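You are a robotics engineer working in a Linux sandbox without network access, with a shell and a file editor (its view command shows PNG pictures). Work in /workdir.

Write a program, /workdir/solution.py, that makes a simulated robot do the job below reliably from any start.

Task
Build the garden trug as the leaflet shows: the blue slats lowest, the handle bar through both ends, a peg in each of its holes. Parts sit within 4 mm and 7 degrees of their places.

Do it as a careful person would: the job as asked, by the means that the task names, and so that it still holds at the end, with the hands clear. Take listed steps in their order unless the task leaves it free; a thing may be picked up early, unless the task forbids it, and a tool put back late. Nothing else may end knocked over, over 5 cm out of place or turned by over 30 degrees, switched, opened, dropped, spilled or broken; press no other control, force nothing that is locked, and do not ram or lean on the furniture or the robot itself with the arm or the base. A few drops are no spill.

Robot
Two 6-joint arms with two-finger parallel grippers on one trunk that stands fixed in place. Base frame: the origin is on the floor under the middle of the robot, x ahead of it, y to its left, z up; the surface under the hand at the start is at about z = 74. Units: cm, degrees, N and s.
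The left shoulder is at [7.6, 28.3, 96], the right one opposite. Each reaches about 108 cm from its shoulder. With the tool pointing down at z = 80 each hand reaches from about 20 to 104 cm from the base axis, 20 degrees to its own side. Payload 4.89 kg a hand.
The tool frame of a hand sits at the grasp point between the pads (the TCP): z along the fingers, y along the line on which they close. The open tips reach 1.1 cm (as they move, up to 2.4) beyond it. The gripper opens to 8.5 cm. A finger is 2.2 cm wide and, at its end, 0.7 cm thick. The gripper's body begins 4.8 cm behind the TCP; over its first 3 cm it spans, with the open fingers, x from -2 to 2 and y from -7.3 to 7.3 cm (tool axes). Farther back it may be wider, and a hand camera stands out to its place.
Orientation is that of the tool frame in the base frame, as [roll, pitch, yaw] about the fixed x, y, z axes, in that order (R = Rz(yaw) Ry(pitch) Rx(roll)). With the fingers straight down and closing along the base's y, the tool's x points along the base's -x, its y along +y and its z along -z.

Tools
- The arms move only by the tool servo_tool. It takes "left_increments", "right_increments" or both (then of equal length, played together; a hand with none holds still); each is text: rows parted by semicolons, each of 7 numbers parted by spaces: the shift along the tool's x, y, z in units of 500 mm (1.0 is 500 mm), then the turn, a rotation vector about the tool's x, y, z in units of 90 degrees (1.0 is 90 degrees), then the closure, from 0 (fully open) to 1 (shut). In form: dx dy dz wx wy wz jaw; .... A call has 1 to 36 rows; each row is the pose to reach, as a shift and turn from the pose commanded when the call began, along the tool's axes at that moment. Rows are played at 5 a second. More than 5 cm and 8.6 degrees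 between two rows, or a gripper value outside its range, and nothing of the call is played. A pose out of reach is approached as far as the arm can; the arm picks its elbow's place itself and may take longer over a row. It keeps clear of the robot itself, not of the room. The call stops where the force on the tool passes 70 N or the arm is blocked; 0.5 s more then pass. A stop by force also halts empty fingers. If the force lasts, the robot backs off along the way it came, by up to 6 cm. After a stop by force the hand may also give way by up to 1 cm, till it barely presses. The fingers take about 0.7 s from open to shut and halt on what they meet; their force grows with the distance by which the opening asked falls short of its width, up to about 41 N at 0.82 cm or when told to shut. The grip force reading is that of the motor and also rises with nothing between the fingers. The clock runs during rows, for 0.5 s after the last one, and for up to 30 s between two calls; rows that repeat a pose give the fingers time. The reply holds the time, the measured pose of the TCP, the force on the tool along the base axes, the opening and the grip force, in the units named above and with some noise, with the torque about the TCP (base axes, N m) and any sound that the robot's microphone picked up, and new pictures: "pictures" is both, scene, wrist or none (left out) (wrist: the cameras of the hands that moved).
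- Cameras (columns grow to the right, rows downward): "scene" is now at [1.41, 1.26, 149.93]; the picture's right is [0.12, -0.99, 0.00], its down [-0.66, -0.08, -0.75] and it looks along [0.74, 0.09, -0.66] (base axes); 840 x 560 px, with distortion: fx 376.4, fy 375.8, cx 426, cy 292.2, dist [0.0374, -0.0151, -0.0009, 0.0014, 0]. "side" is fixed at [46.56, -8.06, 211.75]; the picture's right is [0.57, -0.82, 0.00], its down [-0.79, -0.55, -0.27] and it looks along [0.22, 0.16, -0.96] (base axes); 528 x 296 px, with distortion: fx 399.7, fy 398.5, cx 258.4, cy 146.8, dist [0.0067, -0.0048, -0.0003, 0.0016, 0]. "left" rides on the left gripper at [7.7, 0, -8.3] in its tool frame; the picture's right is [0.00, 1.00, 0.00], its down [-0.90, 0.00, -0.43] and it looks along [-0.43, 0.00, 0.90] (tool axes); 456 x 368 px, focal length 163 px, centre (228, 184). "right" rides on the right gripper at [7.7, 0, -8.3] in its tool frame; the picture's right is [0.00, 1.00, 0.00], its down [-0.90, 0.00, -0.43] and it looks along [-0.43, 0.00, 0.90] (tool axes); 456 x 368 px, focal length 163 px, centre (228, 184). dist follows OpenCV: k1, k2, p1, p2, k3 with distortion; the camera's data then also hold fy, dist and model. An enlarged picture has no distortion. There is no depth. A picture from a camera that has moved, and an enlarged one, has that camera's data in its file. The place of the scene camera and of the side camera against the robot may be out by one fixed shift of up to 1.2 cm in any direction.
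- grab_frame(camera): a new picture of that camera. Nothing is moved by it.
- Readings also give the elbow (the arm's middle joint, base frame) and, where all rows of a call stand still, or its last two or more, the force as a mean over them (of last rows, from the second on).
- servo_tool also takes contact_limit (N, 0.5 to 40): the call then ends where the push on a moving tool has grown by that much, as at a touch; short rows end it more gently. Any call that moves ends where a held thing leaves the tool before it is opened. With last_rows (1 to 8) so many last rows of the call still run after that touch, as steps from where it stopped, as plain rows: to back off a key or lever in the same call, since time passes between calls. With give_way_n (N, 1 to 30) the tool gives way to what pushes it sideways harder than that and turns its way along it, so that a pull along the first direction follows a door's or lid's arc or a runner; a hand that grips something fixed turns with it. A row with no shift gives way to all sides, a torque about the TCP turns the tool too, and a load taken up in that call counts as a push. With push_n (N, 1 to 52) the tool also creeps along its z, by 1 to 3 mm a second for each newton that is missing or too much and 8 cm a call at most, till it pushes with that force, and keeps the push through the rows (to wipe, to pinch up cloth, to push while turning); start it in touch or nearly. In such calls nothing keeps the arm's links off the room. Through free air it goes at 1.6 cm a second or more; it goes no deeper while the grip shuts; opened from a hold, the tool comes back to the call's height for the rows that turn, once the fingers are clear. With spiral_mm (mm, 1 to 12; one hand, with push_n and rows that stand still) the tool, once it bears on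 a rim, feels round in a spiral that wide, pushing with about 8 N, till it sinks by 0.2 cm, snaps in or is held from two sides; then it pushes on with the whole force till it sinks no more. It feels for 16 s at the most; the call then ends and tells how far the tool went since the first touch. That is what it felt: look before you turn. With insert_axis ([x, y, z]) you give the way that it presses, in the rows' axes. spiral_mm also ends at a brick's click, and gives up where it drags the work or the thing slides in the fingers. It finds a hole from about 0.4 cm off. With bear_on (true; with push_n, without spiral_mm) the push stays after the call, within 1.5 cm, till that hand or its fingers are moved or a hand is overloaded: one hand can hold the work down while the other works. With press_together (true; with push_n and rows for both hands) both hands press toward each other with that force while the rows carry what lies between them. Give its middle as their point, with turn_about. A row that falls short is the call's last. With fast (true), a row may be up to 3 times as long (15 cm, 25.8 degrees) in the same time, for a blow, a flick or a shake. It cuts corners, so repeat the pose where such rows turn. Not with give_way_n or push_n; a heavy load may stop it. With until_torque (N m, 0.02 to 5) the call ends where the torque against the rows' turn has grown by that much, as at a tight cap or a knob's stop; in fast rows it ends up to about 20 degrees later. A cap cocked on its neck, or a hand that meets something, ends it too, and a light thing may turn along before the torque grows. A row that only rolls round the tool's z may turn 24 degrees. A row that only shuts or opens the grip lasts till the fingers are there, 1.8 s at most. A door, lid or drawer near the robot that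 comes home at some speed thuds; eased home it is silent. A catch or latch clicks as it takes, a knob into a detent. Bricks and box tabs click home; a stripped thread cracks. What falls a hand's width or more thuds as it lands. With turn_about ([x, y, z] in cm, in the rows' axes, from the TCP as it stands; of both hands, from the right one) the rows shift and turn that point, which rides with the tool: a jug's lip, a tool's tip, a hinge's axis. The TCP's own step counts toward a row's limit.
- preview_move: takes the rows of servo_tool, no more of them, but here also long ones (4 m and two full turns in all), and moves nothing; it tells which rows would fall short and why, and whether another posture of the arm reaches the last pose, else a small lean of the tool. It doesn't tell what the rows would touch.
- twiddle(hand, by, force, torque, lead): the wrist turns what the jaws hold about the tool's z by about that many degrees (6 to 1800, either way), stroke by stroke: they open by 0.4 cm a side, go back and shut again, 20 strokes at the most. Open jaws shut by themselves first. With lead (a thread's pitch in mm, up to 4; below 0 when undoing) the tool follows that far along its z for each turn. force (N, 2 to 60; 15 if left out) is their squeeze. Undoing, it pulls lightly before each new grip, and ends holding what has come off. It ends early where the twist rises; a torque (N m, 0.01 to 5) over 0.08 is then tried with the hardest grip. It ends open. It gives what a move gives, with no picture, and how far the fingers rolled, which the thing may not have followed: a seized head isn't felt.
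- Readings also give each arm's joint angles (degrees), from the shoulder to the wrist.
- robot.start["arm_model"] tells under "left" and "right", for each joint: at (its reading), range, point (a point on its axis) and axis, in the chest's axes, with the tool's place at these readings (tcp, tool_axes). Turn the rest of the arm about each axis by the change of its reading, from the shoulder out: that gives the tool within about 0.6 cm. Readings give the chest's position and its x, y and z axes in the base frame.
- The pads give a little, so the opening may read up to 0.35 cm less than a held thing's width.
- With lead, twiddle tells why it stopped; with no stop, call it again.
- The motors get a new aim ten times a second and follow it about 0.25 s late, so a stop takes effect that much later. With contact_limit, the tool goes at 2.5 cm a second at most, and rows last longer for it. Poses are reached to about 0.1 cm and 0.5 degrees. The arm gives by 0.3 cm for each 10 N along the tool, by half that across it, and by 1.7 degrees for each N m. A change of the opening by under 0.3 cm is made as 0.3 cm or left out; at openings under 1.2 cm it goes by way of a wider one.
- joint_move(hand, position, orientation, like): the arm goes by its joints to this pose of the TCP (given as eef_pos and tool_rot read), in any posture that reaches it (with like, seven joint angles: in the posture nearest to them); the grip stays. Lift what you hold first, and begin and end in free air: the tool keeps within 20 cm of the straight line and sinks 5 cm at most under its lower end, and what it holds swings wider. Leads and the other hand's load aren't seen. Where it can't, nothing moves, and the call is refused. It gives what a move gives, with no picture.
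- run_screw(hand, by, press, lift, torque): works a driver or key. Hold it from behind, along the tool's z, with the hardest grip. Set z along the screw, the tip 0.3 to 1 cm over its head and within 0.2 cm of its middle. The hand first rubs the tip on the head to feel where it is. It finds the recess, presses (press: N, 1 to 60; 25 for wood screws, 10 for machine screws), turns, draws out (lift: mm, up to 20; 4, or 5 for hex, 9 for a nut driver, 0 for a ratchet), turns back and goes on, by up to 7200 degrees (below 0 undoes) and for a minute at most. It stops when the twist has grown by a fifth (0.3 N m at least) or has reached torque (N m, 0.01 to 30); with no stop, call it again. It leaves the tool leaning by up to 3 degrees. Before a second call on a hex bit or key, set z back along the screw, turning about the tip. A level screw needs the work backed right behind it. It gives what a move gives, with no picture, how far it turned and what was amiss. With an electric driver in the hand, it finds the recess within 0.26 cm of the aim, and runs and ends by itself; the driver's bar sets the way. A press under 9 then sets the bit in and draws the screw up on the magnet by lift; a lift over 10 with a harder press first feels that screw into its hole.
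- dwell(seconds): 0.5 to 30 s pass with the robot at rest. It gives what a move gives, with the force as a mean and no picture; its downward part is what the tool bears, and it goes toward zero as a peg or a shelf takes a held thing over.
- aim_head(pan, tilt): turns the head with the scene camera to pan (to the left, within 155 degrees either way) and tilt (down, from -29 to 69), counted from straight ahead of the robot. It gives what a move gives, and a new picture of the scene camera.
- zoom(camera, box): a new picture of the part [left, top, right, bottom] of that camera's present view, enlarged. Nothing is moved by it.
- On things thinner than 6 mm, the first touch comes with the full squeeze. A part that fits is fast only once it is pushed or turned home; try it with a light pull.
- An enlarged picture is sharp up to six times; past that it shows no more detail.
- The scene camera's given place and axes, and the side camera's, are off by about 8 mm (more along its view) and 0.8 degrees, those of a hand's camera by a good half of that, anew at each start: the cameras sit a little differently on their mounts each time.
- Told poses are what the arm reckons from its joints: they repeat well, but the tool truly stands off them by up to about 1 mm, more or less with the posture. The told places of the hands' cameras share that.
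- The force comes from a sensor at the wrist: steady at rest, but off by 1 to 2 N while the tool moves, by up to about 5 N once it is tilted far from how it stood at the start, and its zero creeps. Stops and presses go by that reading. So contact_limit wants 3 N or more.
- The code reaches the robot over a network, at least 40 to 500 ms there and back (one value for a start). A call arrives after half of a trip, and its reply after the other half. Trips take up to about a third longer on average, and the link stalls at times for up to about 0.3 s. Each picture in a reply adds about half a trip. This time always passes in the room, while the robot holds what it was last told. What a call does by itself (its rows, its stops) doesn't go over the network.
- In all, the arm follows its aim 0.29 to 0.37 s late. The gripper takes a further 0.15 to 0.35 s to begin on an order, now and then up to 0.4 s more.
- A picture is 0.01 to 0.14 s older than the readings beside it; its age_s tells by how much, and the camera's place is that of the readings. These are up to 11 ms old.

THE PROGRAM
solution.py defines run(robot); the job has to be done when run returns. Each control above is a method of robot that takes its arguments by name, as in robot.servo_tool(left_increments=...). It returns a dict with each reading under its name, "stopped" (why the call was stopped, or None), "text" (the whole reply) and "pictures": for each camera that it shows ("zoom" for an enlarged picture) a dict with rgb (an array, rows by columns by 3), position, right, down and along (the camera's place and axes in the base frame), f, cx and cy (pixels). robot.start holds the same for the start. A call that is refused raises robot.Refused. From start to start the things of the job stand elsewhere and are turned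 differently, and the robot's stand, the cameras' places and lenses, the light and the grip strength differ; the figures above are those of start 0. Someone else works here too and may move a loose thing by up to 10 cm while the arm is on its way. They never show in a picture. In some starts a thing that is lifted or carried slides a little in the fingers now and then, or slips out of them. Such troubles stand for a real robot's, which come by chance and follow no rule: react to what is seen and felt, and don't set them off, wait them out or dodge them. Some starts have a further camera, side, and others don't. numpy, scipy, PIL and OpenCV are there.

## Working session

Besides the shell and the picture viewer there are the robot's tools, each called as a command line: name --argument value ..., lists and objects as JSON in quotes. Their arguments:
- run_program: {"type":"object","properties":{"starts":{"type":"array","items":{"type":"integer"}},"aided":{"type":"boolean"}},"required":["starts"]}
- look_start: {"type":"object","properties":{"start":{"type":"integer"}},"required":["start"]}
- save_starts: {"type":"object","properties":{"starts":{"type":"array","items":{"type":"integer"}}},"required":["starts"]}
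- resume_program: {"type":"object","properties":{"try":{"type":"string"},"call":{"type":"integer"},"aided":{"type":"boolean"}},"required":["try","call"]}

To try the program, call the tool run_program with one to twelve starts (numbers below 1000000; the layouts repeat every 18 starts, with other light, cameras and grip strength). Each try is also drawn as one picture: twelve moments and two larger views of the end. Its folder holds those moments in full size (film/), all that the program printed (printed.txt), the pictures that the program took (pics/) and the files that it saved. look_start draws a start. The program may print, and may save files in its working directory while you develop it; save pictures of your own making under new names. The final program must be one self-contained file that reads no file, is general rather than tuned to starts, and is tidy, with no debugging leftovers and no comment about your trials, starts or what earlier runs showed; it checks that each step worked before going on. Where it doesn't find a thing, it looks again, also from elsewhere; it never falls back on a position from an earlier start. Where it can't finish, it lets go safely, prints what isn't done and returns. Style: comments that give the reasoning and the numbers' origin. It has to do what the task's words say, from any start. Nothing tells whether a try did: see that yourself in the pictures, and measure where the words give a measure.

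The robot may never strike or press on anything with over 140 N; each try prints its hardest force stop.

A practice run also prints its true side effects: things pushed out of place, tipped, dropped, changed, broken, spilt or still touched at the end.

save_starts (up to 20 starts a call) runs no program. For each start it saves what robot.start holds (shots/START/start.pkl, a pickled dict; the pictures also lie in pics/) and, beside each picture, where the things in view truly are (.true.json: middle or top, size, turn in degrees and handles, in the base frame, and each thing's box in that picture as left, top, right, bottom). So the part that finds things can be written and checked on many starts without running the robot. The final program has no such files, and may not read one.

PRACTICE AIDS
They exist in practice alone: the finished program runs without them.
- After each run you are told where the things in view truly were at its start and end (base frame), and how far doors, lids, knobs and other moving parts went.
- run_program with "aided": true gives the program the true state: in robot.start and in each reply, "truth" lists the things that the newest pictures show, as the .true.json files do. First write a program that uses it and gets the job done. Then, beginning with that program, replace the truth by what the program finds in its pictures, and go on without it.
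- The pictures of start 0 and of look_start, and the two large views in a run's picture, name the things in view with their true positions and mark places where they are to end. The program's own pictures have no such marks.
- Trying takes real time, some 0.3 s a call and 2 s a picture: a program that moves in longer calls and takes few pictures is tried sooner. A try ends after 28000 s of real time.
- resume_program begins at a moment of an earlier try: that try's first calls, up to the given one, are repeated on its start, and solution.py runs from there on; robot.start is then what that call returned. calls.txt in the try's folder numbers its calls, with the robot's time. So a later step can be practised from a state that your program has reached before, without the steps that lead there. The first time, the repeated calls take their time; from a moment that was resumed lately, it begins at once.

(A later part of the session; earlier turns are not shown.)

View /workdir/tmp/ov0.png

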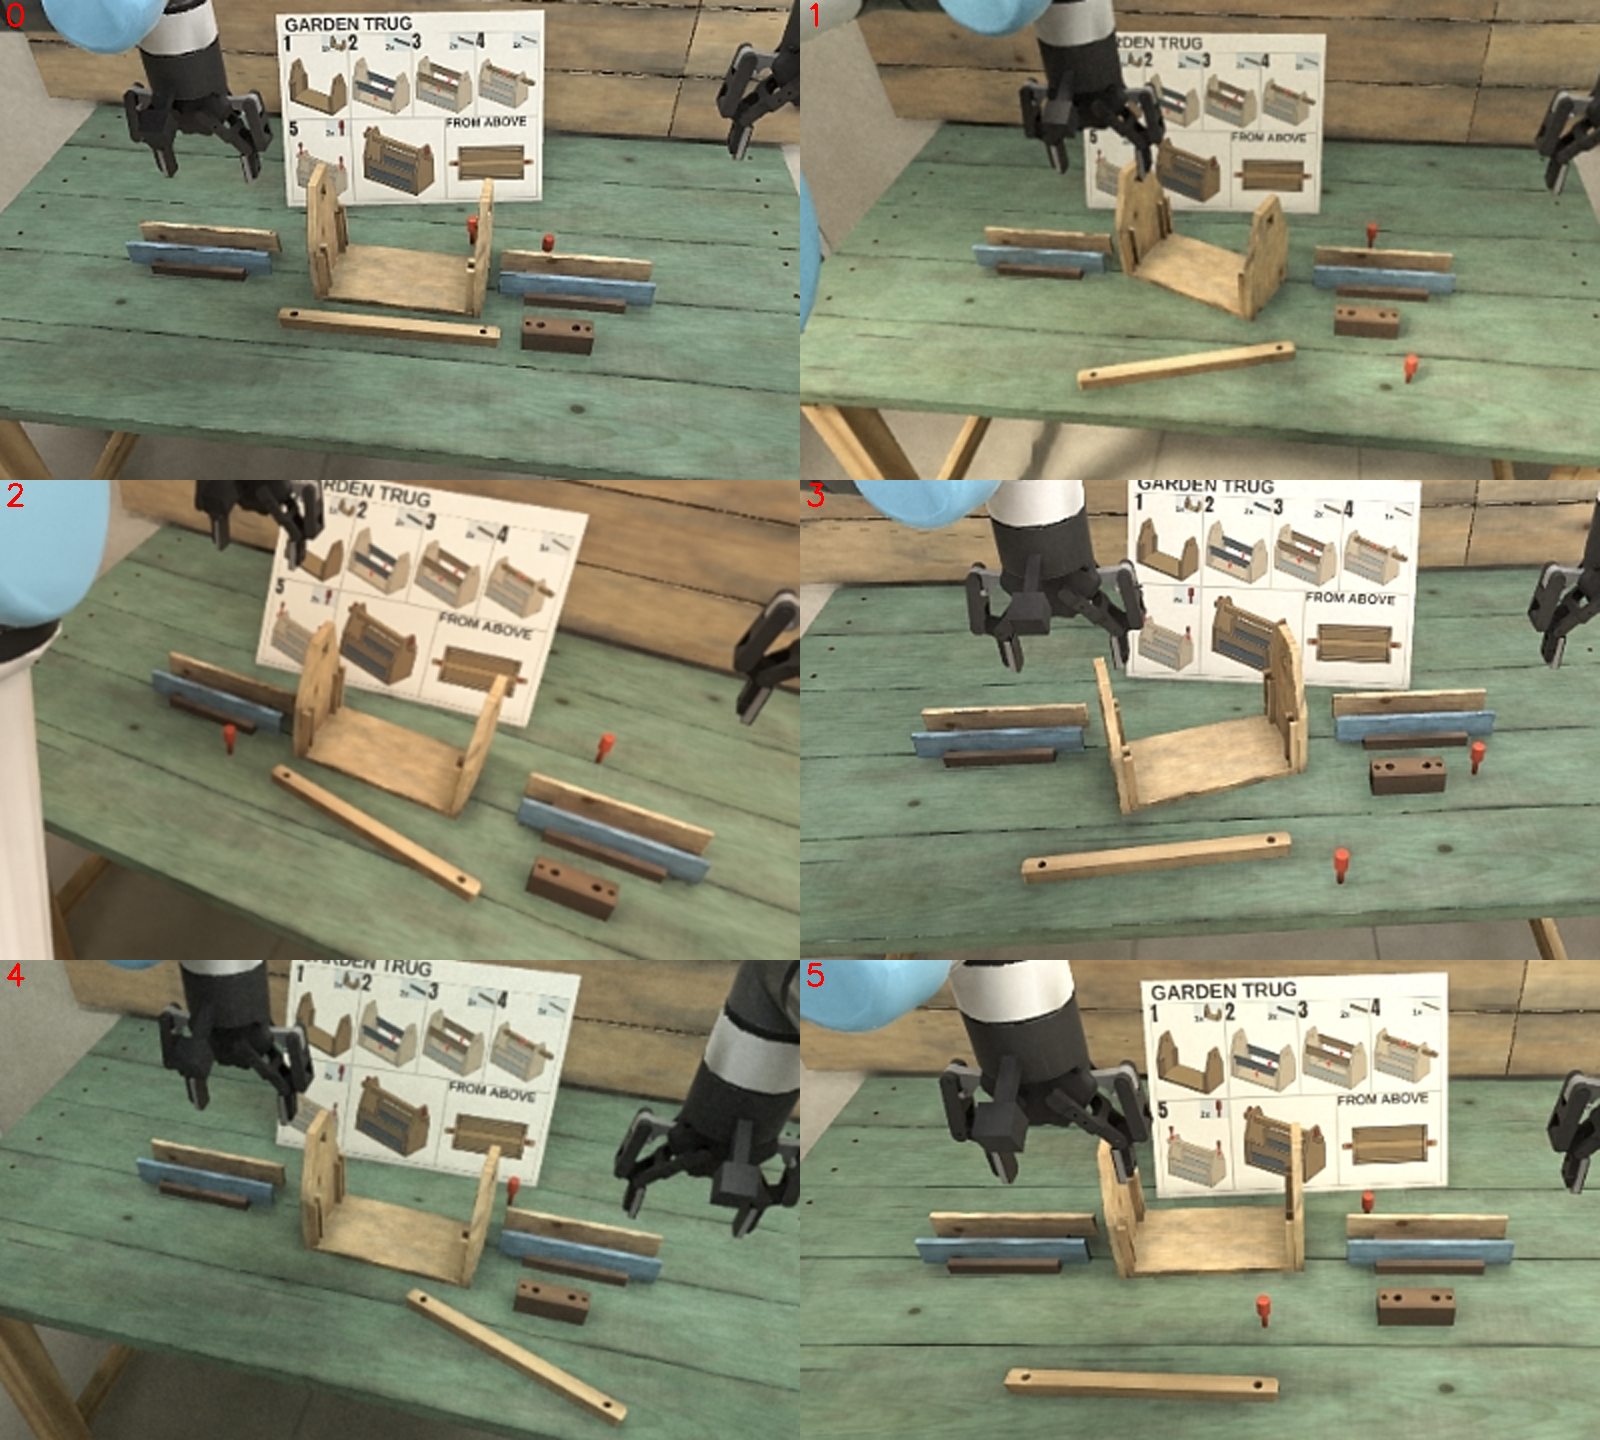

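View /workdir/tmp/ov1.png

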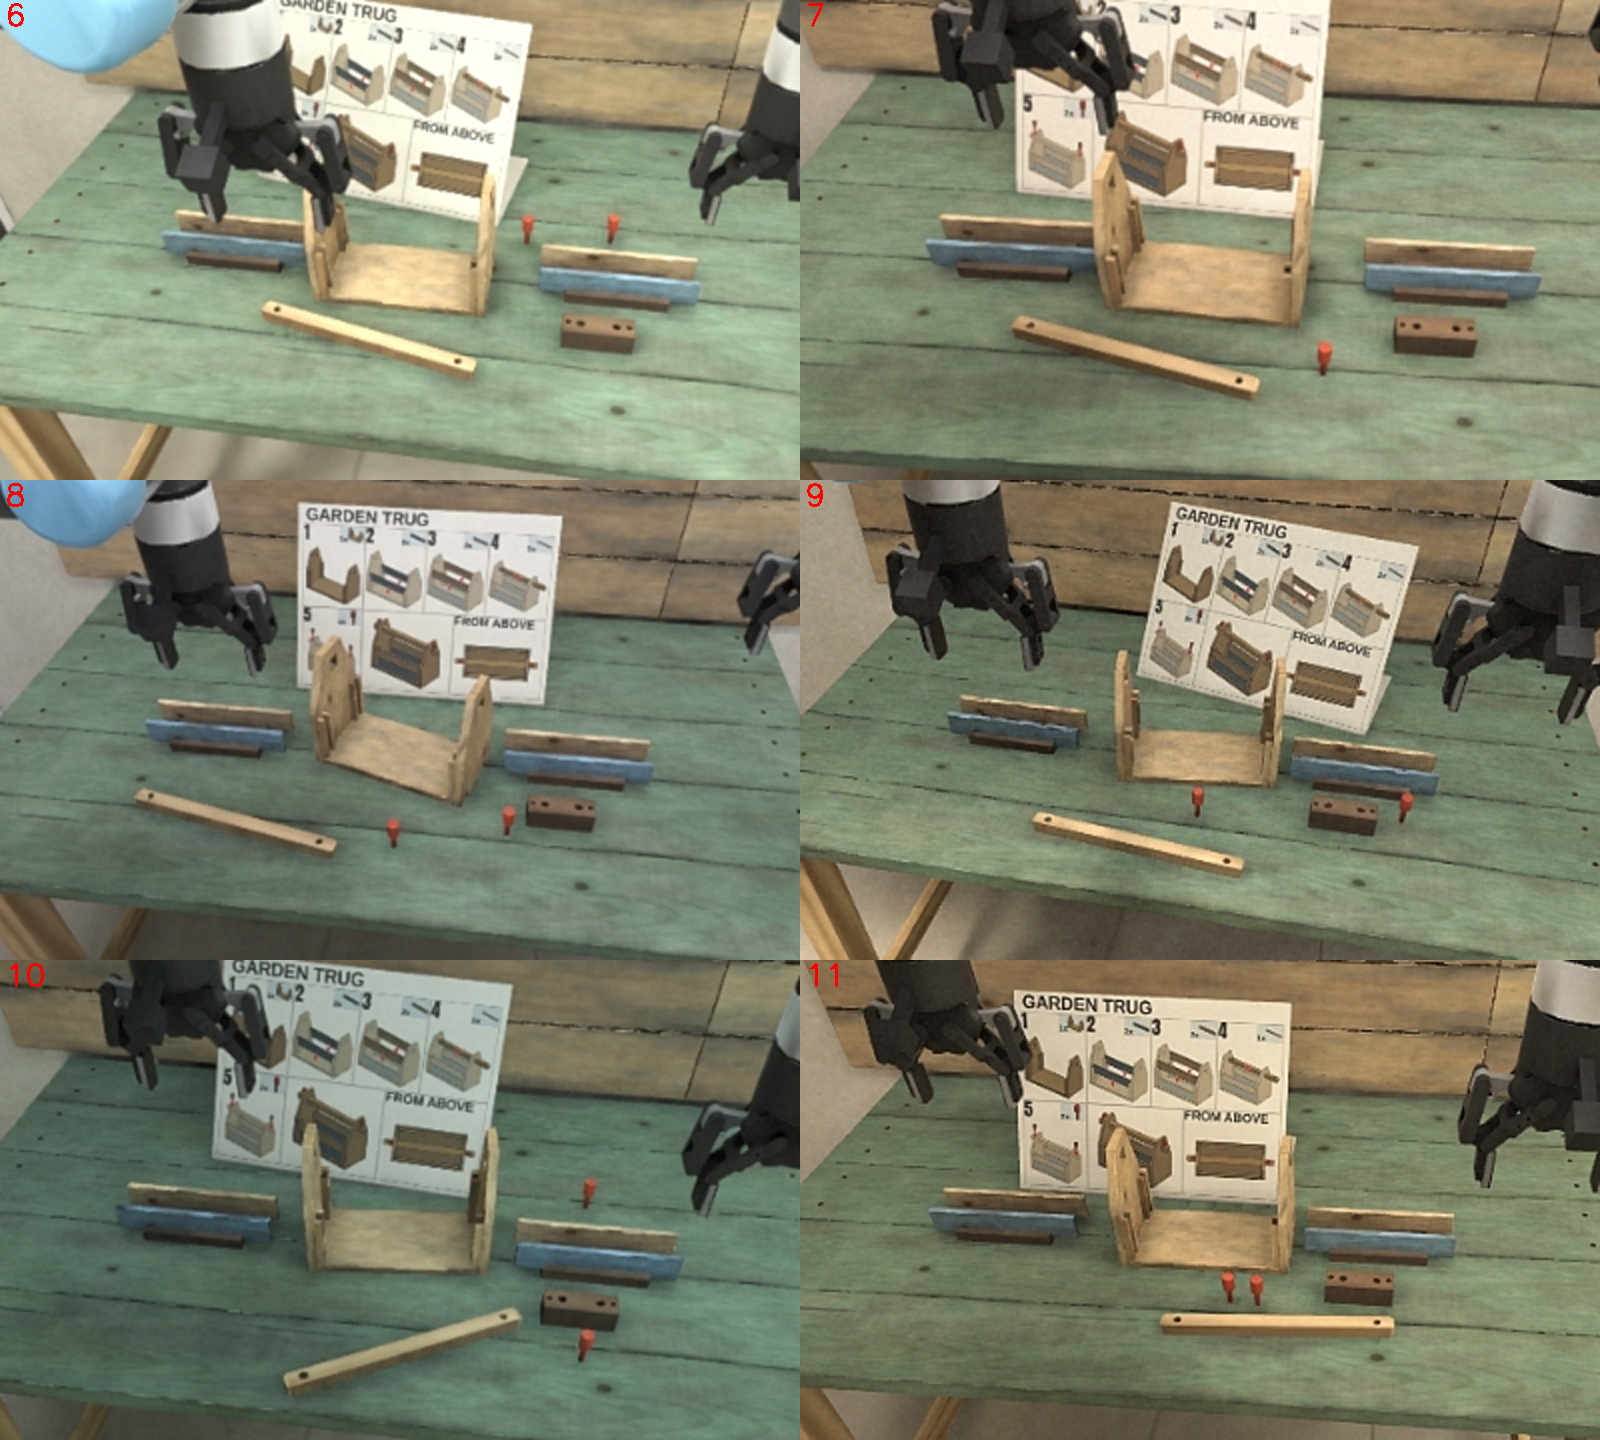

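View /workdir/tmp/ov2.png

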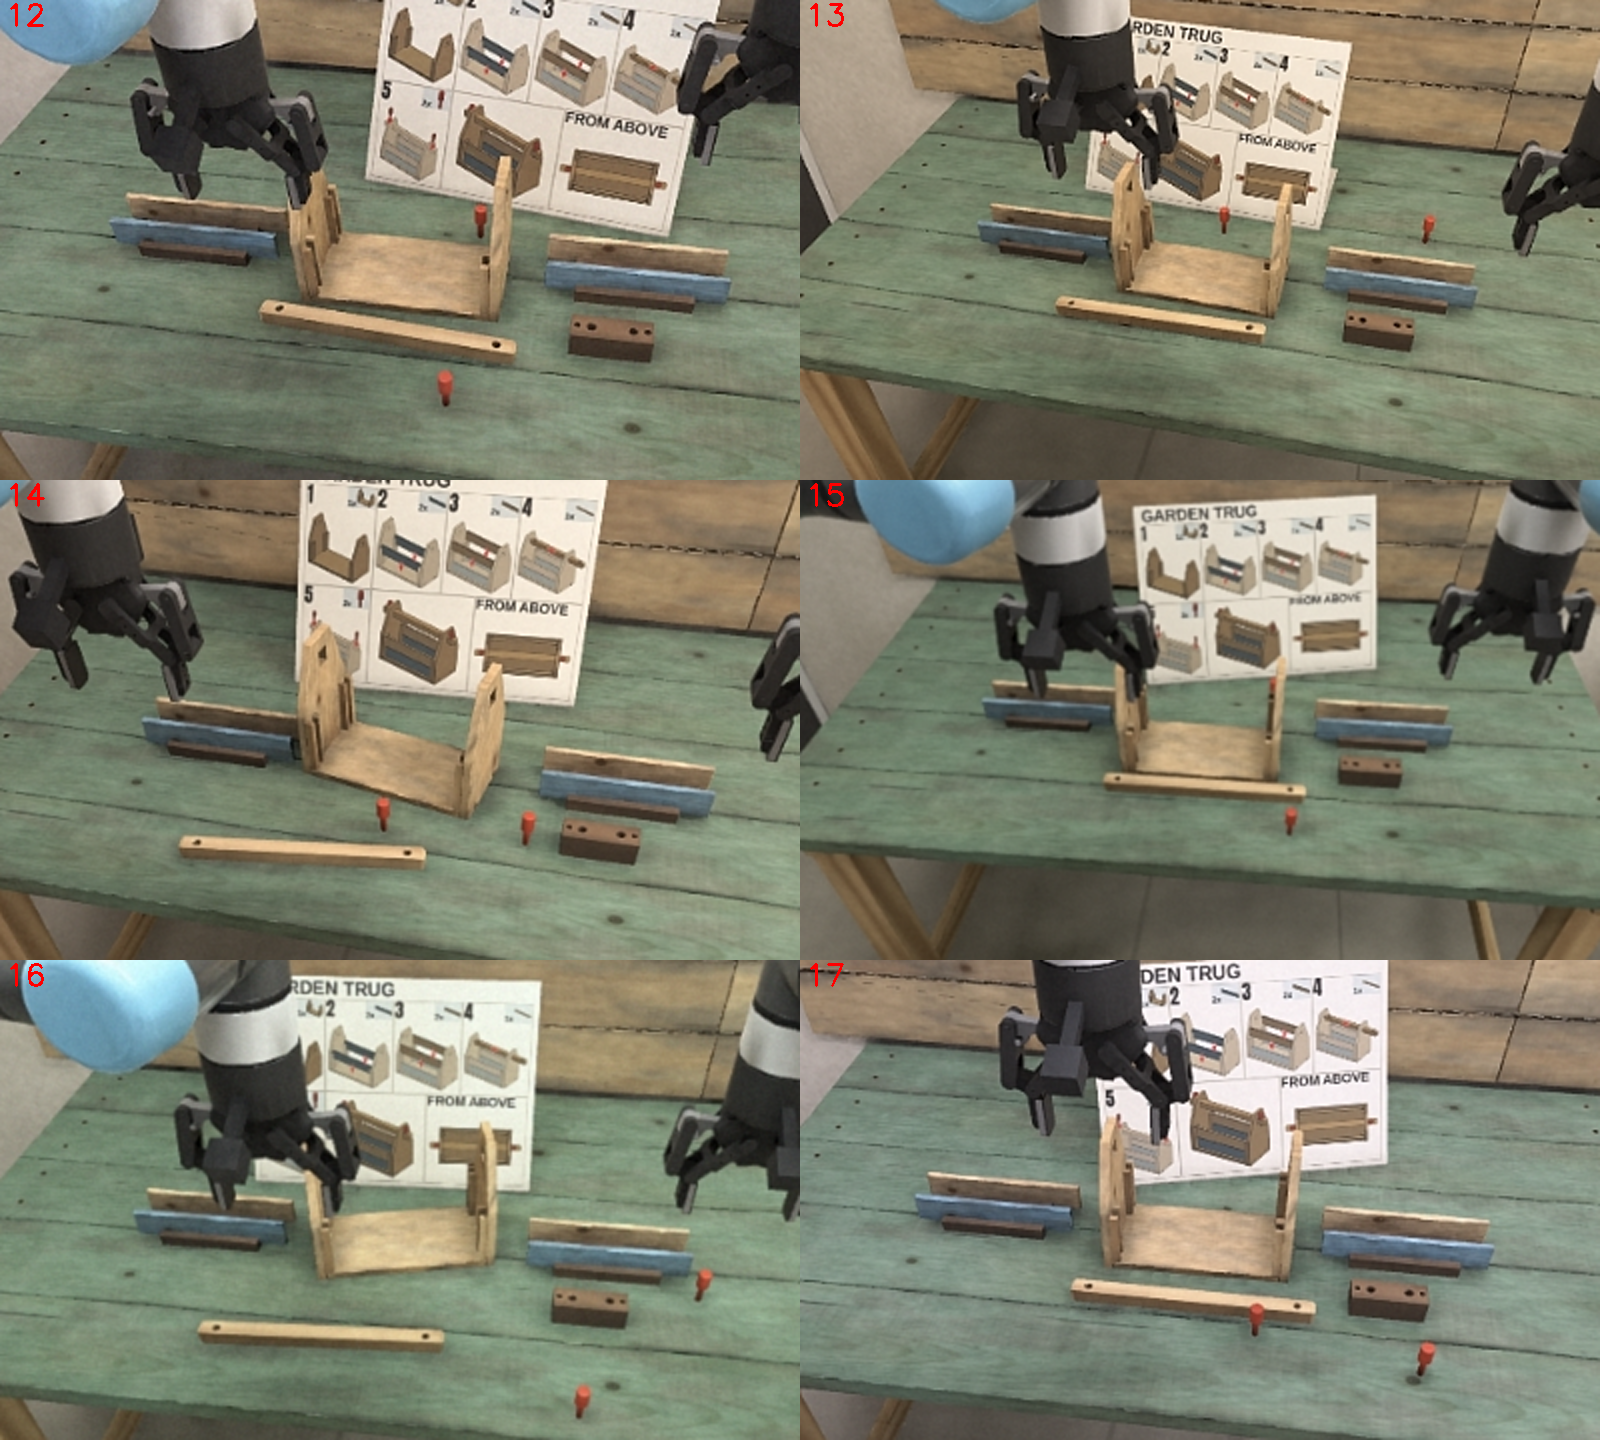

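```bash
cd /workdir; cat > solution.py <<'EOF'
import numpy as np
def run(robot):
    print([a for a in dir(robot) if not a.startswith('_')])
    r = robot.zoom(camera='scene', box=[345,160,485,265]); print(r['text']); print({k:(v if k!='rgb' else v.shape) for k,v in r['pictures']['zoom'].items()})
    r = robot.zoom(camera='scene', box=[345,172,415,222])
    r = robot.zoom(camera='scene', box=[415,172,485,222])
    r = robot.zoom(camera='scene', box=[345,215,415,265])
    r = robot.zoom(camera='scene', box=[415,215,485,265])
    r = robot.zoom(camera='scene', box=[340,235,480,340])
    r = robot.zoom(camera='scene', box=[440,260,560,350])
    r = robot.zoom(camera='left', box=[0,140,220,290]); print(r['text']); print({k:(v if k!='rgb' else v.shape) for k,v in r['pictures']['zoom'].items()})
    r = robot.zoom(camera='left', box=[0,0,456,368]); print(r['text']); print({k:(v if k!='rgb' else v.shape) for k,v in r['pictures']['zoom'].items()})
    r = robot.grab_frame(camera='left'); print(r['text']); print(r.keys())
    r = robot.dwell(seconds=0.5); print(r['text']); print(r.keys())
EOF
```

```text
(no output)
```

run_program --starts '[0]' --aided true

```text
start 0: the program ran to its end; ended at 5 s after 11 calls; force stops 0; side effects: none; picture: runs/002_start0/film.png
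truly, at the start (base frame, cm): trug frame middle [80.7, 17.1, 83.0], turned -92.0 degrees; side slat middle [79.6, 47.5, 76.5], turned -90.0 degrees; side slat middle [79.6, -7.5, 76.5], turned -90.0 degrees; side slat middle [84.4, 47.5, 76.5], turned -90.0 degrees; side slat middle [84.4, -7.5, 76.5], turned -90.0 degrees; handle bar middle [70.3, 17.7, 75.0], turned -90.0 degrees; locking peg middle [87.6, -3.5, 76.5], turned -131.0 degrees; locking peg middle [90.6, 8.0, 76.5], turned 162.0 degrees
truly, at the end (base frame, cm): trug frame middle [80.7, 17.1, 83.0], turned -92.0 degrees; side slat middle [79.6, 47.5, 76.5], turned -90.0 degrees; side slat middle [79.6, -7.5, 76.5], turned -90.0 degrees; side slat middle [84.4, 47.5, 76.5], turned -90.0 degrees; side slat middle [84.4, -7.5, 76.5], turned -90.0 degrees; handle bar middle [70.3, 17.7, 75.0], turned -90.0 degrees; locking peg middle [87.6, -3.5, 76.5], turned -131.0 degrees; locking peg middle [90.6, 8.0, 76.5], turned 162.0 degrees
['Refused', 'start']
5.40 times; it has an f, cx and cy of its own
{'position': array([  1.41,   1.26, 149.93]), 'right': array([ 0.1248, -0.9922,  0.    ]), 'down': array([-0.6564, -0.0826, -0.7499]), 'along': array([ 0.744 ,  0.0936, -0.6616]), 'f': 2031.5, 'cx': 479.3, 'cy': 710.9, 'age_s': 0.026, 'rgb': (564, 840, 3)}
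2.07 times; it has an f, cx and cy of its own
{'position': array([ 58.48,  35.63, 110.96]), 'right': array([ 3.e-04,  1.e+00, -7.e-04]), 'down': array([9.012e-01, 1.000e-04, 4.333e-01]), 'along': array([ 4.333e-01, -7.000e-04, -9.012e-01]), 'f': 338.7, 'cx': 472.6, 'cy': 119.7, 'age_s': 0.022, 'rgb': (368, 456, 3)}
1.00 times; it has an f, cx and cy of its own
{'position': array([ 58.48,  35.63, 110.96]), 'right': array([ 3.e-04,  1.e+00, -7.e-04]), 'down': array([9.012e-01, 1.000e-04, 4.334e-01]), 'along': array([ 4.334e-01, -8.000e-04, -9.012e-01]), 'f': 163.4, 'cx': 228.0, 'cy': 184.0, 'age_s': 0.018, 'rgb': (368, 456, 3)}
taken
dict_keys(['stopped', 'text', 'taken', 'truth', 'pictures'])
time: 4.5
left_eef_pos: [66.09, 35.61, 102.56]
left_tool_rot: [-179.9, 0.1, -180.0]
left_wrist_force: [-0.2, 0.0, 0.0]
left_mean force: [0.0, -0.03, 0.0]
left_moment: [-0.01, -0.02, 0.0]
left_width: 8.53
left_finger_force: 0.0
left_joint angles: [-6.8, 15.1, 0.0, 90.2, 105.3, 89.9, -6.8]
left_elbow: [17.09, 42.58, 137.02]
right_eef_pos: [62.54, -22.38, 111.61]
right_tool_rot: [-180.0, 0.0, 180.0]
right_wrist_force: [0.1, 0.2, -0.3]
right_mean force: [0.13, 0.09, 0.04]
right_moment: [-0.02, 0.02, 0.0]
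right_width: 8.53
right_finger_force: 0.1
right_joint angles: [6.2, 12.5, 0.0, 80.0, 92.4, 90.0, 6.2]
right_elbow: [15.0, -40.3, 137.5]
chest position: [-0.01, 0.0, 96.0]
chest axes: [[1.0, 0.0, 0.0], [0.0, 1.0, 0.0], [0.0, 0.0, 1.0]]
head pan, tilt: [7.2, 41.4]
dict_keys(['stopped', 'text', 'time', 'left_eef_pos', 'left_tool_rot', 'left_wrist_force', 'left_mean force', 'left_moment', 'left_width', 'left_finger_force', 'left_joint angles', 'left_elbow', 'right_eef_pos', 'right_tool_rot', 'right_wrist_force', 'right_mean force', 'right_moment', 'right_width', 'right_finger_force', 'right_joint angles', 'right_elbow', 'chest position', 'chest axes', 'head pan, tilt', 'truth', 'pictures'])
```

```bash
cd /workdir; ls -R runs | head -60; cat runs/002_start0/calls.txt; python3 -c "
import cv2,numpy as np,glob
fs=sorted(glob.glob('runs/002_start0/pics/*zoom*.png'))
print(fs)
ims=[cv2.resize(cv2.imread(f),(840,564)) for f in fs[:7]]
cv2.imwrite('tmp/a.png',np.vstack([np.hstack(ims[1:3]),np.hstack(ims[3:5])]))
cv2.imwrite('tmp/b.png',np.hstack(ims[5:7]))
"
```

```text
runs:
002_start0

runs/002_start0:
calls.txt
film
film.png
pics
printed.txt
solution.py

runs/002_start0/film:
00_0s.png
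01_0s.png
02_0s.png
03_0s.png
04_0s.png
05_0s.png
06_5s.png
07_5s.png
08_5s.png
09_5s.png
10_5s.png
11_5s.png

runs/002_start0/pics:
000_left.json
000_left.png
000_right.json
000_right.png
000_scene.json
000_scene.png
000_side.json
000_side.png
001_zoom.json
001_zoom.png
002_zoom.json
002_zoom.png
003_zoom.json
003_zoom.png
004_zoom.json
004_zoom.png
005_zoom.json
005_zoom.png
006_zoom.json
006_zoom.png
007_zoom.json
007_zoom.png
008_zoom.json
008_zoom.png
009_zoom.json
009_zoom.png
010_left.json
010_left.png
1 0.1 s zoom
2 0.5 s zoom
3 0.8 s zoom
4 1.1 s zoom
5 1.5 s zoom
6 1.8 s zoom
7 2.2 s zoom
8 2.5 s zoom
9 2.8 s zoom
10 3.1 s grab_frame
11 4.5 s dwell
['runs/002_start0/pics/001_zoom.png', 'runs/002_start0/pics/002_zoom.png', 'runs/002_start0/pics/003_zoom.png', 'runs/002_start0/pics/004_zoom.png', 'runs/002_start0/pics/005_zoom.png', 'runs/002_start0/pics/006_zoom.png', 'runs/002_start0/pics/007_zoom.png', 'runs/002_start0/pics/008_zoom.png', 'runs/002_start0/pics/009_zoom.png']
```

View /workdir/tmp/a.png

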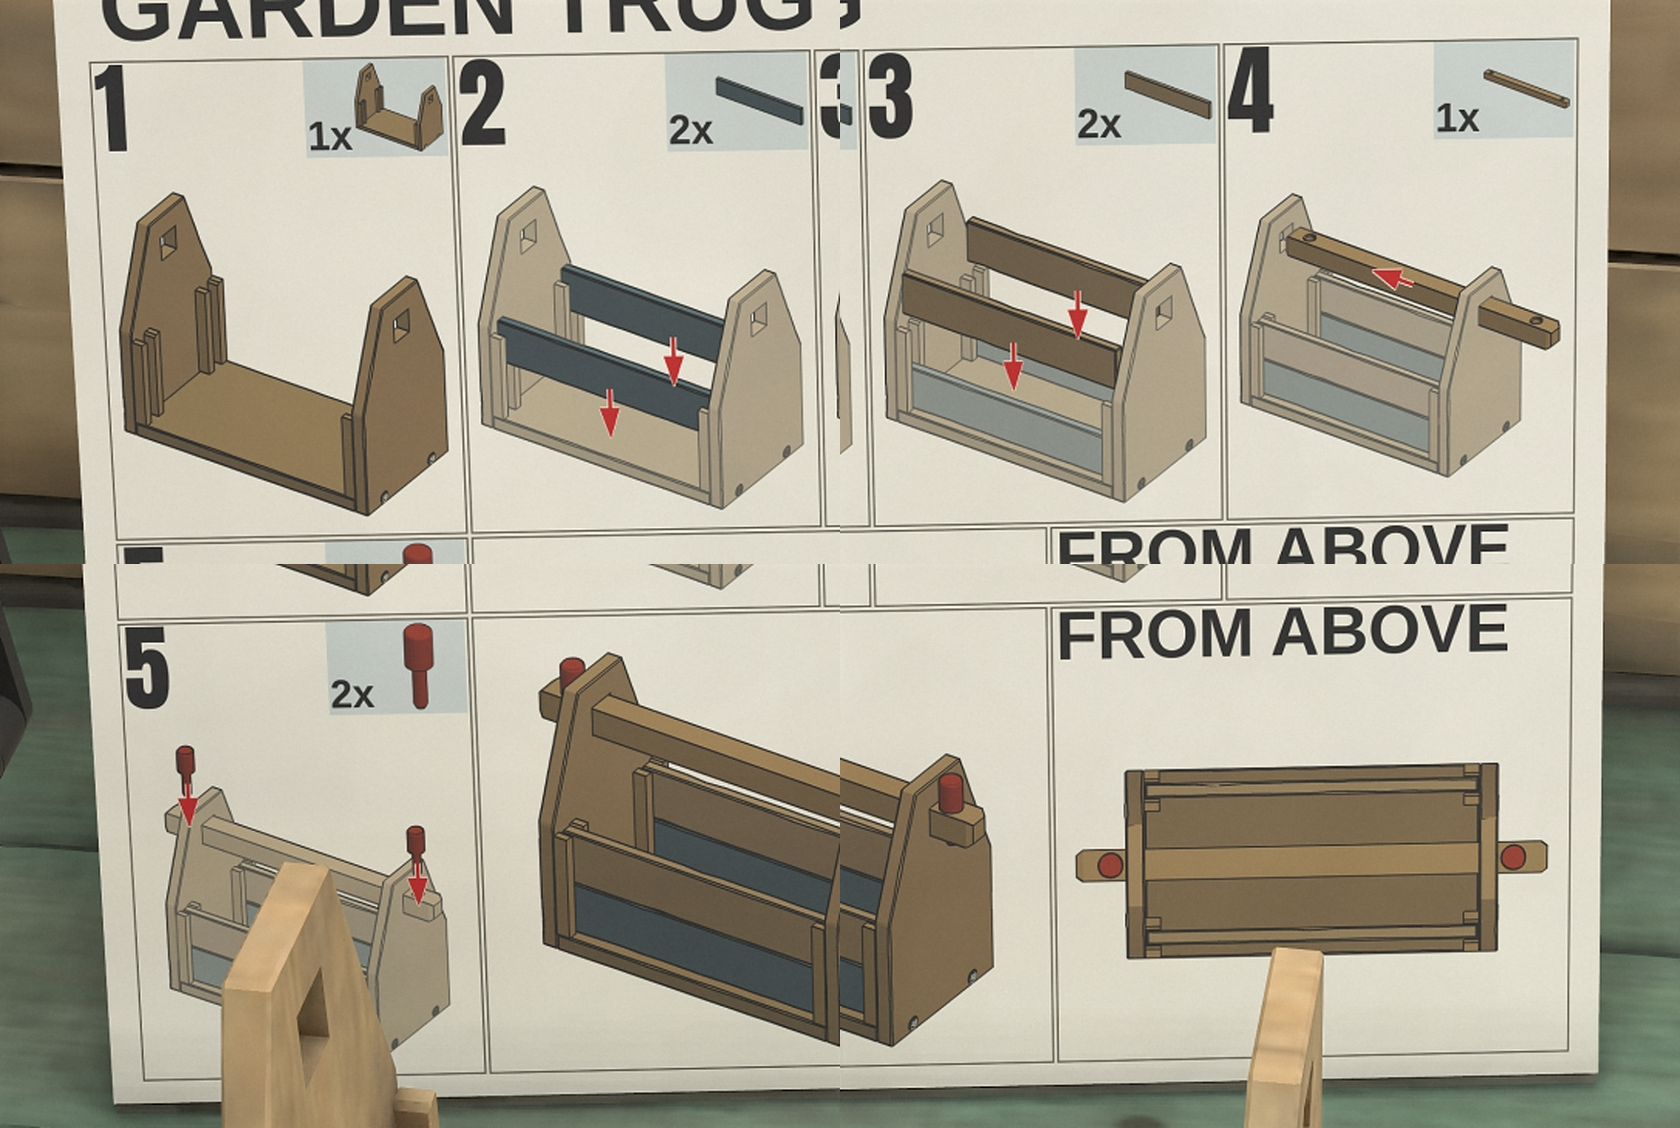

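View /workdir/tmp/b.png

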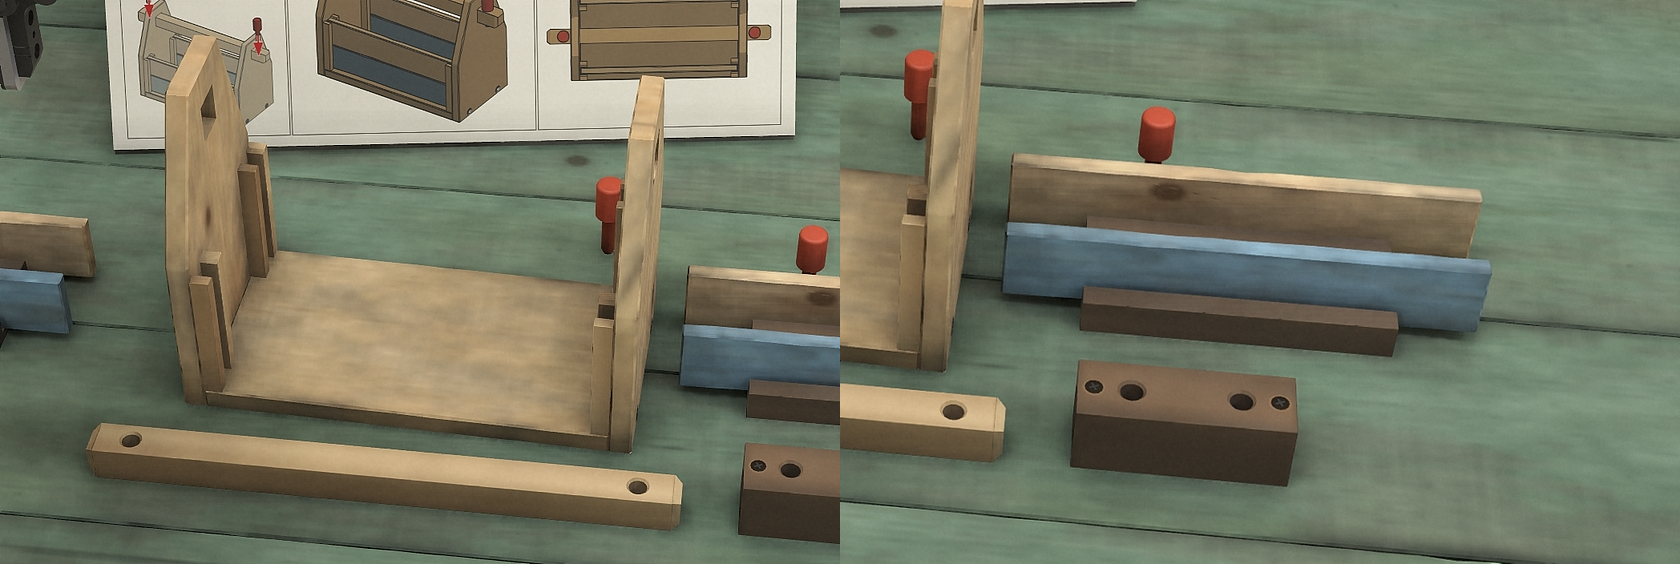

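View /workdir/runs/002_start0/film.png

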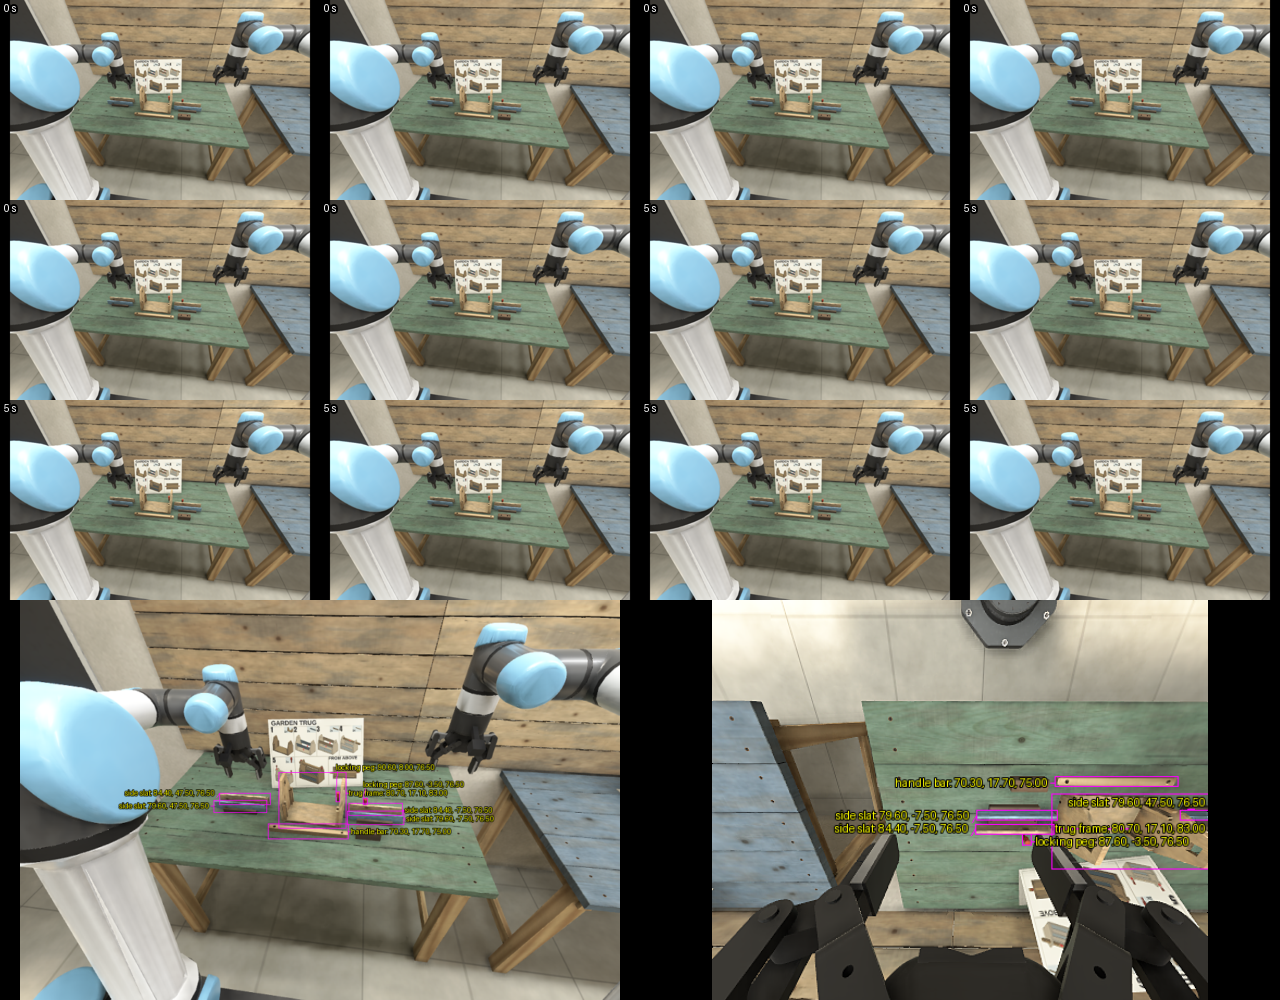

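```bash
mkdir -p /workdir/dev; cd /workdir; cat > dev/explore1.py <<'EOF'
import numpy as np, pickle
from scipy.spatial.transform import Rotation as Rot
def pose(R,p):
    T=np.eye(4);T[:3,:3]=R;T[:3,3]=p;return T
def tool(r,h): return pose(Rot.from_euler('xyz',r[h+'_tool_rot'],degrees=True).as_matrix(),r[h+'_eef_pos'])
DOWN=np.diag([-1.,1,-1])
def Rz(a): return Rot.from_euler('z',a,degrees=True).as_matrix()
def Ry(a): return Rot.from_euler('y',a,degrees=True).as_matrix()
def Rx(a): return Rot.from_euler('x',a,degrees=True).as_matrix()
class B:
    def __init__(s,robot):
        s.robot=robot; s.r=robot.start; s.cmd={h:tool(s.r,h) for h in('left','right')}; s.log=[]
    def move(s,h,T,jaw=0,pics=None):
        T0=s.cmd[h]; D=np.linalg.inv(T0)@T
        w=Rot.from_matrix(D[:3,:3]).as_rotvec(degrees=True); d=D[:3,3]
        n=int(max(np.linalg.norm(d)/3,np.linalg.norm(w)/7,1))+1
        rows=[list(d*k/n/50)+list(w*k/n/90)+[jaw] for k in list(range(1,n+1))+[n,n]]
        kw={h+'_increments':';'.join(' '.join('%.6f'%v for v in r) for r in rows)}
        if pics: kw['pictures']=pics
        s.r=s.robot.servo_tool(**kw); s.cmd[h]=T
        M=tool(s.r,h); E=np.linalg.inv(T)@M
        print(h,'err',np.round(M[:3,3]-T[:3,3],2),np.round(Rot.from_matrix(E[:3,:3]).as_rotvec(degrees=True),2),s.r['stopped'],s.r[h+'_joint angles'],s.r[h+'_wrist_force'],s.r[h+'_width'],s.r['time'])
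        if pics:
            for c,p in s.r['pictures'].items(): s.log.append((c,p,M))
        return s.r
    def zoom(s,c,box):
        p=s.robot.zoom(camera=c,box=box)['pictures']['zoom']; s.log.append((c,p,tool(s.r,c) if c in('left','right') else None)); return p
    def look(s,h,X,k):
        p=[q for c,q,_ in s.log if c==h and q['f']<200][-1]
        d=np.array(X)-p['position']; u=p['cx']+p['f']*d@p['right']/(d@p['along']); v=p['cy']+p['f']*d@p['down']/(d@p['along'])
        w,hh=228/k,184/k
        u=np.clip(u,w,456-w); v=np.clip(v,hh,368-hh)
        return s.zoom(h,[u-w,v-hh,u+w,v+hh])
def run(robot):
    b=B(robot)
    t={o['name']:o for o in robot.start['truth']}
    F=pose(Rz(t['trug frame']['yaw']),t['trug frame']['centre'][:2]+[74])
    f=lambda *p:(F@np.array(list(p)+[1]))[:3]
    b.move('right',pose(DOWN,[55,-40,110]))
    for R,p in [(DOWN,[80,17,104]),(DOWN,[84,17,97]),(Rz(90)@DOWN,[81,19,98]),(Rz(-90)@DOWN,[81,15,98]),(Rz(-45)@DOWN,[80,12,100]),(Ry(-25)@DOWN,[68,17,96]),(Ry(20)@DOWN,[80,20,104]),(Rz(45)@Ry(-15)@DOWN,[72,10,100])]:
        b.move('left',pose(R,p),pics='wrist')
        b.look('left',f(0,0,6),2)
        for q in [(-10.5,-4.7,9),(10.5,-4.7,9),(-10.5,4.7,9),(10.5,4.7,9),(-11.4,0,15),(11.4,0,15)]:
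            b.look('left',f(*q),5)
    b.move('left',pose(DOWN,[72,17,100]),pics='wrist')
    b.look('left',[70.3,4,76],6); b.look('left',[70.3,31,76],6)
    for j in (0.25,0.5,0.7,0.85,1.0):
        b.move('left',pose(DOWN,[72,17,100]),jaw=j,pics='both')
    b.move('left',pose(Rz(90)@DOWN,[62,17,100]),jaw=0.7,pics='both')
    b.zoom('scene',[300,100,510,330])
    pickle.dump(b.log,open('log.pkl','wb'))
EOF
cp dev/explore1.py solution.py
```

```text
(no output)
```

run_program --starts '[0]' --aided true

```text
start 0: the program ran to its end; ended at 68 s after 75 calls; force stops 0; side effects: none; picture: runs/003_start0/film.png
truly, at the start (base frame, cm): trug frame middle [80.7, 17.1, 83.0], turned -92.0 degrees; side slat middle [79.6, 47.5, 76.5], turned -90.0 degrees; side slat middle [79.6, -7.5, 76.5], turned -90.0 degrees; side slat middle [84.4, 47.5, 76.5], turned -90.0 degrees; side slat middle [84.4, -7.5, 76.5], turned -90.0 degrees; handle bar middle [70.3, 17.7, 75.0], turned -90.0 degrees; locking peg middle [87.6, -3.5, 76.5], turned -131.0 degrees; locking peg middle [90.6, 8.0, 76.5], turned 162.0 degrees
truly, at the end (base frame, cm): trug frame middle [80.7, 17.1, 83.0], turned -92.0 degrees; side slat middle [79.6, 47.5, 76.5], turned -90.0 degrees; side slat middle [79.6, -7.5, 76.5], turned -90.0 degrees; side slat middle [84.4, 47.5, 76.5], turned -90.0 degrees; side slat middle [84.4, -7.5, 76.5], turned -90.0 degrees; handle bar middle [70.3, 17.7, 75.0], turned -90.0 degrees; locking peg middle [87.6, -3.5, 76.5], turned -131.0 degrees; locking peg middle [90.6, 8.0, 76.5], turned 162.0 degrees
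right err [-0.01  0.03  0.01] [0. 0. 0.] None [-13.5, -2.4, 0.0, 98.6, 96.2, 90.0, -13.5] [0.5, 0.1, 0.0] 8.53 2.6
left err [-0.01  0.03  0.01] [ 0.1 -0.1  0. ] None [8.8, 40.6, 0.0, 49.4, 90.1, 89.9, 8.7] [-0.3, -0.1, 0.0] 8.53 5.5
left err [0.01 0.05 0.01] [ 0.1 -0.1  0. ] None [8.3, 48.2, 0.0, 46.4, 94.7, 89.9, 8.3] [0.0, -0.2, 0.5] 8.53 9.7
left err [-0.01  0.   -0.02] [0.2 0.1 0.3] None [7.2, 41.9, 0.0, 56.1, 98.2, 90.0, 96.9] [0.1, -0.2, 0.0] 8.53 16.0
left err [ 0.   -0.01  0.06] [ 0.1 -0.1 -0.1] None [10.1, 44.2, 0.0, 52.0, 96.1, 89.9, -79.9] [-0.2, -0.1, 0.6] 8.53 24.8
left err [-0.04  0.02 -0.02] [ 0.  -0.1  0.1] None [12.4, 43.9, 0.0, 49.6, 93.7, 89.9, -32.7] [-0.6, 0.0, 0.3] 8.53 29.9
left err [-0.02  0.01  0.07] [-0.02 -0.1   0.18] None [12.3, 19.8, 0.0, 104.6, 149.0, 95.2, 11.0] [1.7, 0.4, 0.0] 8.53 35.1
left err [-0.28 -0.07 -0.2 ] [ 0.03 -1.2   0.19] None [6.0, 60.0, 0.0, 11.1, 52.4, 88.1, 5.5] [-0.9, -0.6, 0.6] 8.53 39.9
left err [-0.27 -0.07 -0.31] [ 0.79 -0.8  -0.38] None [20.1, 31.2, 0.0, 74.6, 113.4, 104.0, 64.4] [0.9, 0.2, 0.6] 8.53 45.4
left err [-0.28 -0.04 -0.37] [-0.  -1.4 -0.2] None [10.0, 28.8, 0.0, 75.4, 105.6, 90.3, 10.1] [-0.2, -0.3, 0.3] 8.53 50.5
left err [-0.28 -0.04 -0.37] [-0.  -1.4 -0.2] None [10.0, 28.9, 0.0, 75.4, 105.6, 90.3, 10.1] [-0.2, -0.6, 0.4] 6.43 53.7
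left err [-0.28 -0.04 -0.37] [-0.  -1.4 -0.2] None [10.0, 28.9, 0.0, 75.4, 105.6, 90.3, 10.1] [-0.3, -0.4, 0.2] 4.24 56.0
left err [-0.28 -0.04 -0.37] [-0.  -1.4 -0.2] None [10.0, 28.9, 0.0, 75.4, 105.6, 90.3, 10.1] [-0.3, -0.4, 0.2] 2.52 58.3
left err [-0.28 -0.04 -0.37] [-0.  -1.4 -0.2] None [10.0, 28.9, 0.0, 75.4, 105.6, 90.3, 10.1] [-0.3, -0.4, 0.3] 1.24 60.6
left err [-0.28 -0.04 -0.37] [-0.  -1.4 -0.2] None [10.0, 28.9, 0.0, 75.4, 105.6, 90.3, 10.1] [-0.4, -0.3, 0.1] 0.0 62.8
left err [-0.24 -0.04 -0.56] [1.3 0.1 0.1] None [11.6, 16.8, 0.0, 93.1, 111.1, 90.2, 101.5] [0.0, -0.1, -0.2] 2.6 66.9
```

```bash
cd /workdir; python3 -c "
import cv2,numpy as np,pickle
L=pickle.load(open('runs/003_start0/log.pkl','rb'))
print([(i,c,round(p['f'])) for i,(c,p,M) in enumerate(L)])
g=lambda i:L[i][1]['rgb'][:,:,::-1]
cv2.imwrite('tmp/a.png',np.vstack([np.hstack([g(i) for i in r]) for r in [(0,8,16,24),(9,10,11,14),(17,18,19,22),(41,42,44,46)]]))
"
```

```text
[(0, 'left', 163), (1, 'left', 327), (2, 'left', 817), (3, 'left', 817), (4, 'left', 817), (5, 'left', 817), (6, 'left', 817), (7, 'left', 817), (8, 'left', 163), (9, 'left', 327), (10, 'left', 817), (11, 'left', 817), (12, 'left', 817), (13, 'left', 817), (14, 'left', 817), (15, 'left', 817), (16, 'left', 163), (17, 'left', 327), (18, 'left', 817), (19, 'left', 817), (20, 'left', 817), (21, 'left', 817), (22, 'left', 817), (23, 'left', 817), (24, 'left', 163), (25, 'left', 327), (26, 'left', 817), (27, 'left', 817), (28, 'left', 817), (29, 'left', 817), (30, 'left', 817), (31, 'left', 817), (32, 'left', 163), (33, 'left', 327), (34, 'left', 817), (35, 'left', 817), (36, 'left', 817), (37, 'left', 817), (38, 'left', 817), (39, 'left', 817), (40, 'left', 163), (41, 'left', 327), (42, 'left', 817), (43, 'left', 817), (44, 'left',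 817), (45, 'left', 817), (46, 'left', 817), (47, 'left', 817), (48, 'left', 163), (49, 'left', 327), (50, 'left', 817), (51, 'left', 817), (52, 'left', 817), (53, 'left', 817), (54, 'left', 817), (55, 'left', 817), (56, 'left', 163), (57, 'left', 327), (58, 'left', 817), (59, 'left', 817), (60, 'left', 817), (61, 'left', 817), (62, 'left', 817), (63, 'left', 817), (64, 'left', 163), (65, 'left', 980), (66, 'left', 980), (67, 'scene', 376), (68, 'left', 163), (69, 'scene', 376), (70, 'left', 163), (71, 'scene', 376), (72, 'left', 163), (73, 'scene', 376), (74, 'left', 163), (75, 'scene', 376), (76, 'left', 163), (77, 'scene', 376), (78, 'left', 163), (79, 'scene', 930)]
```

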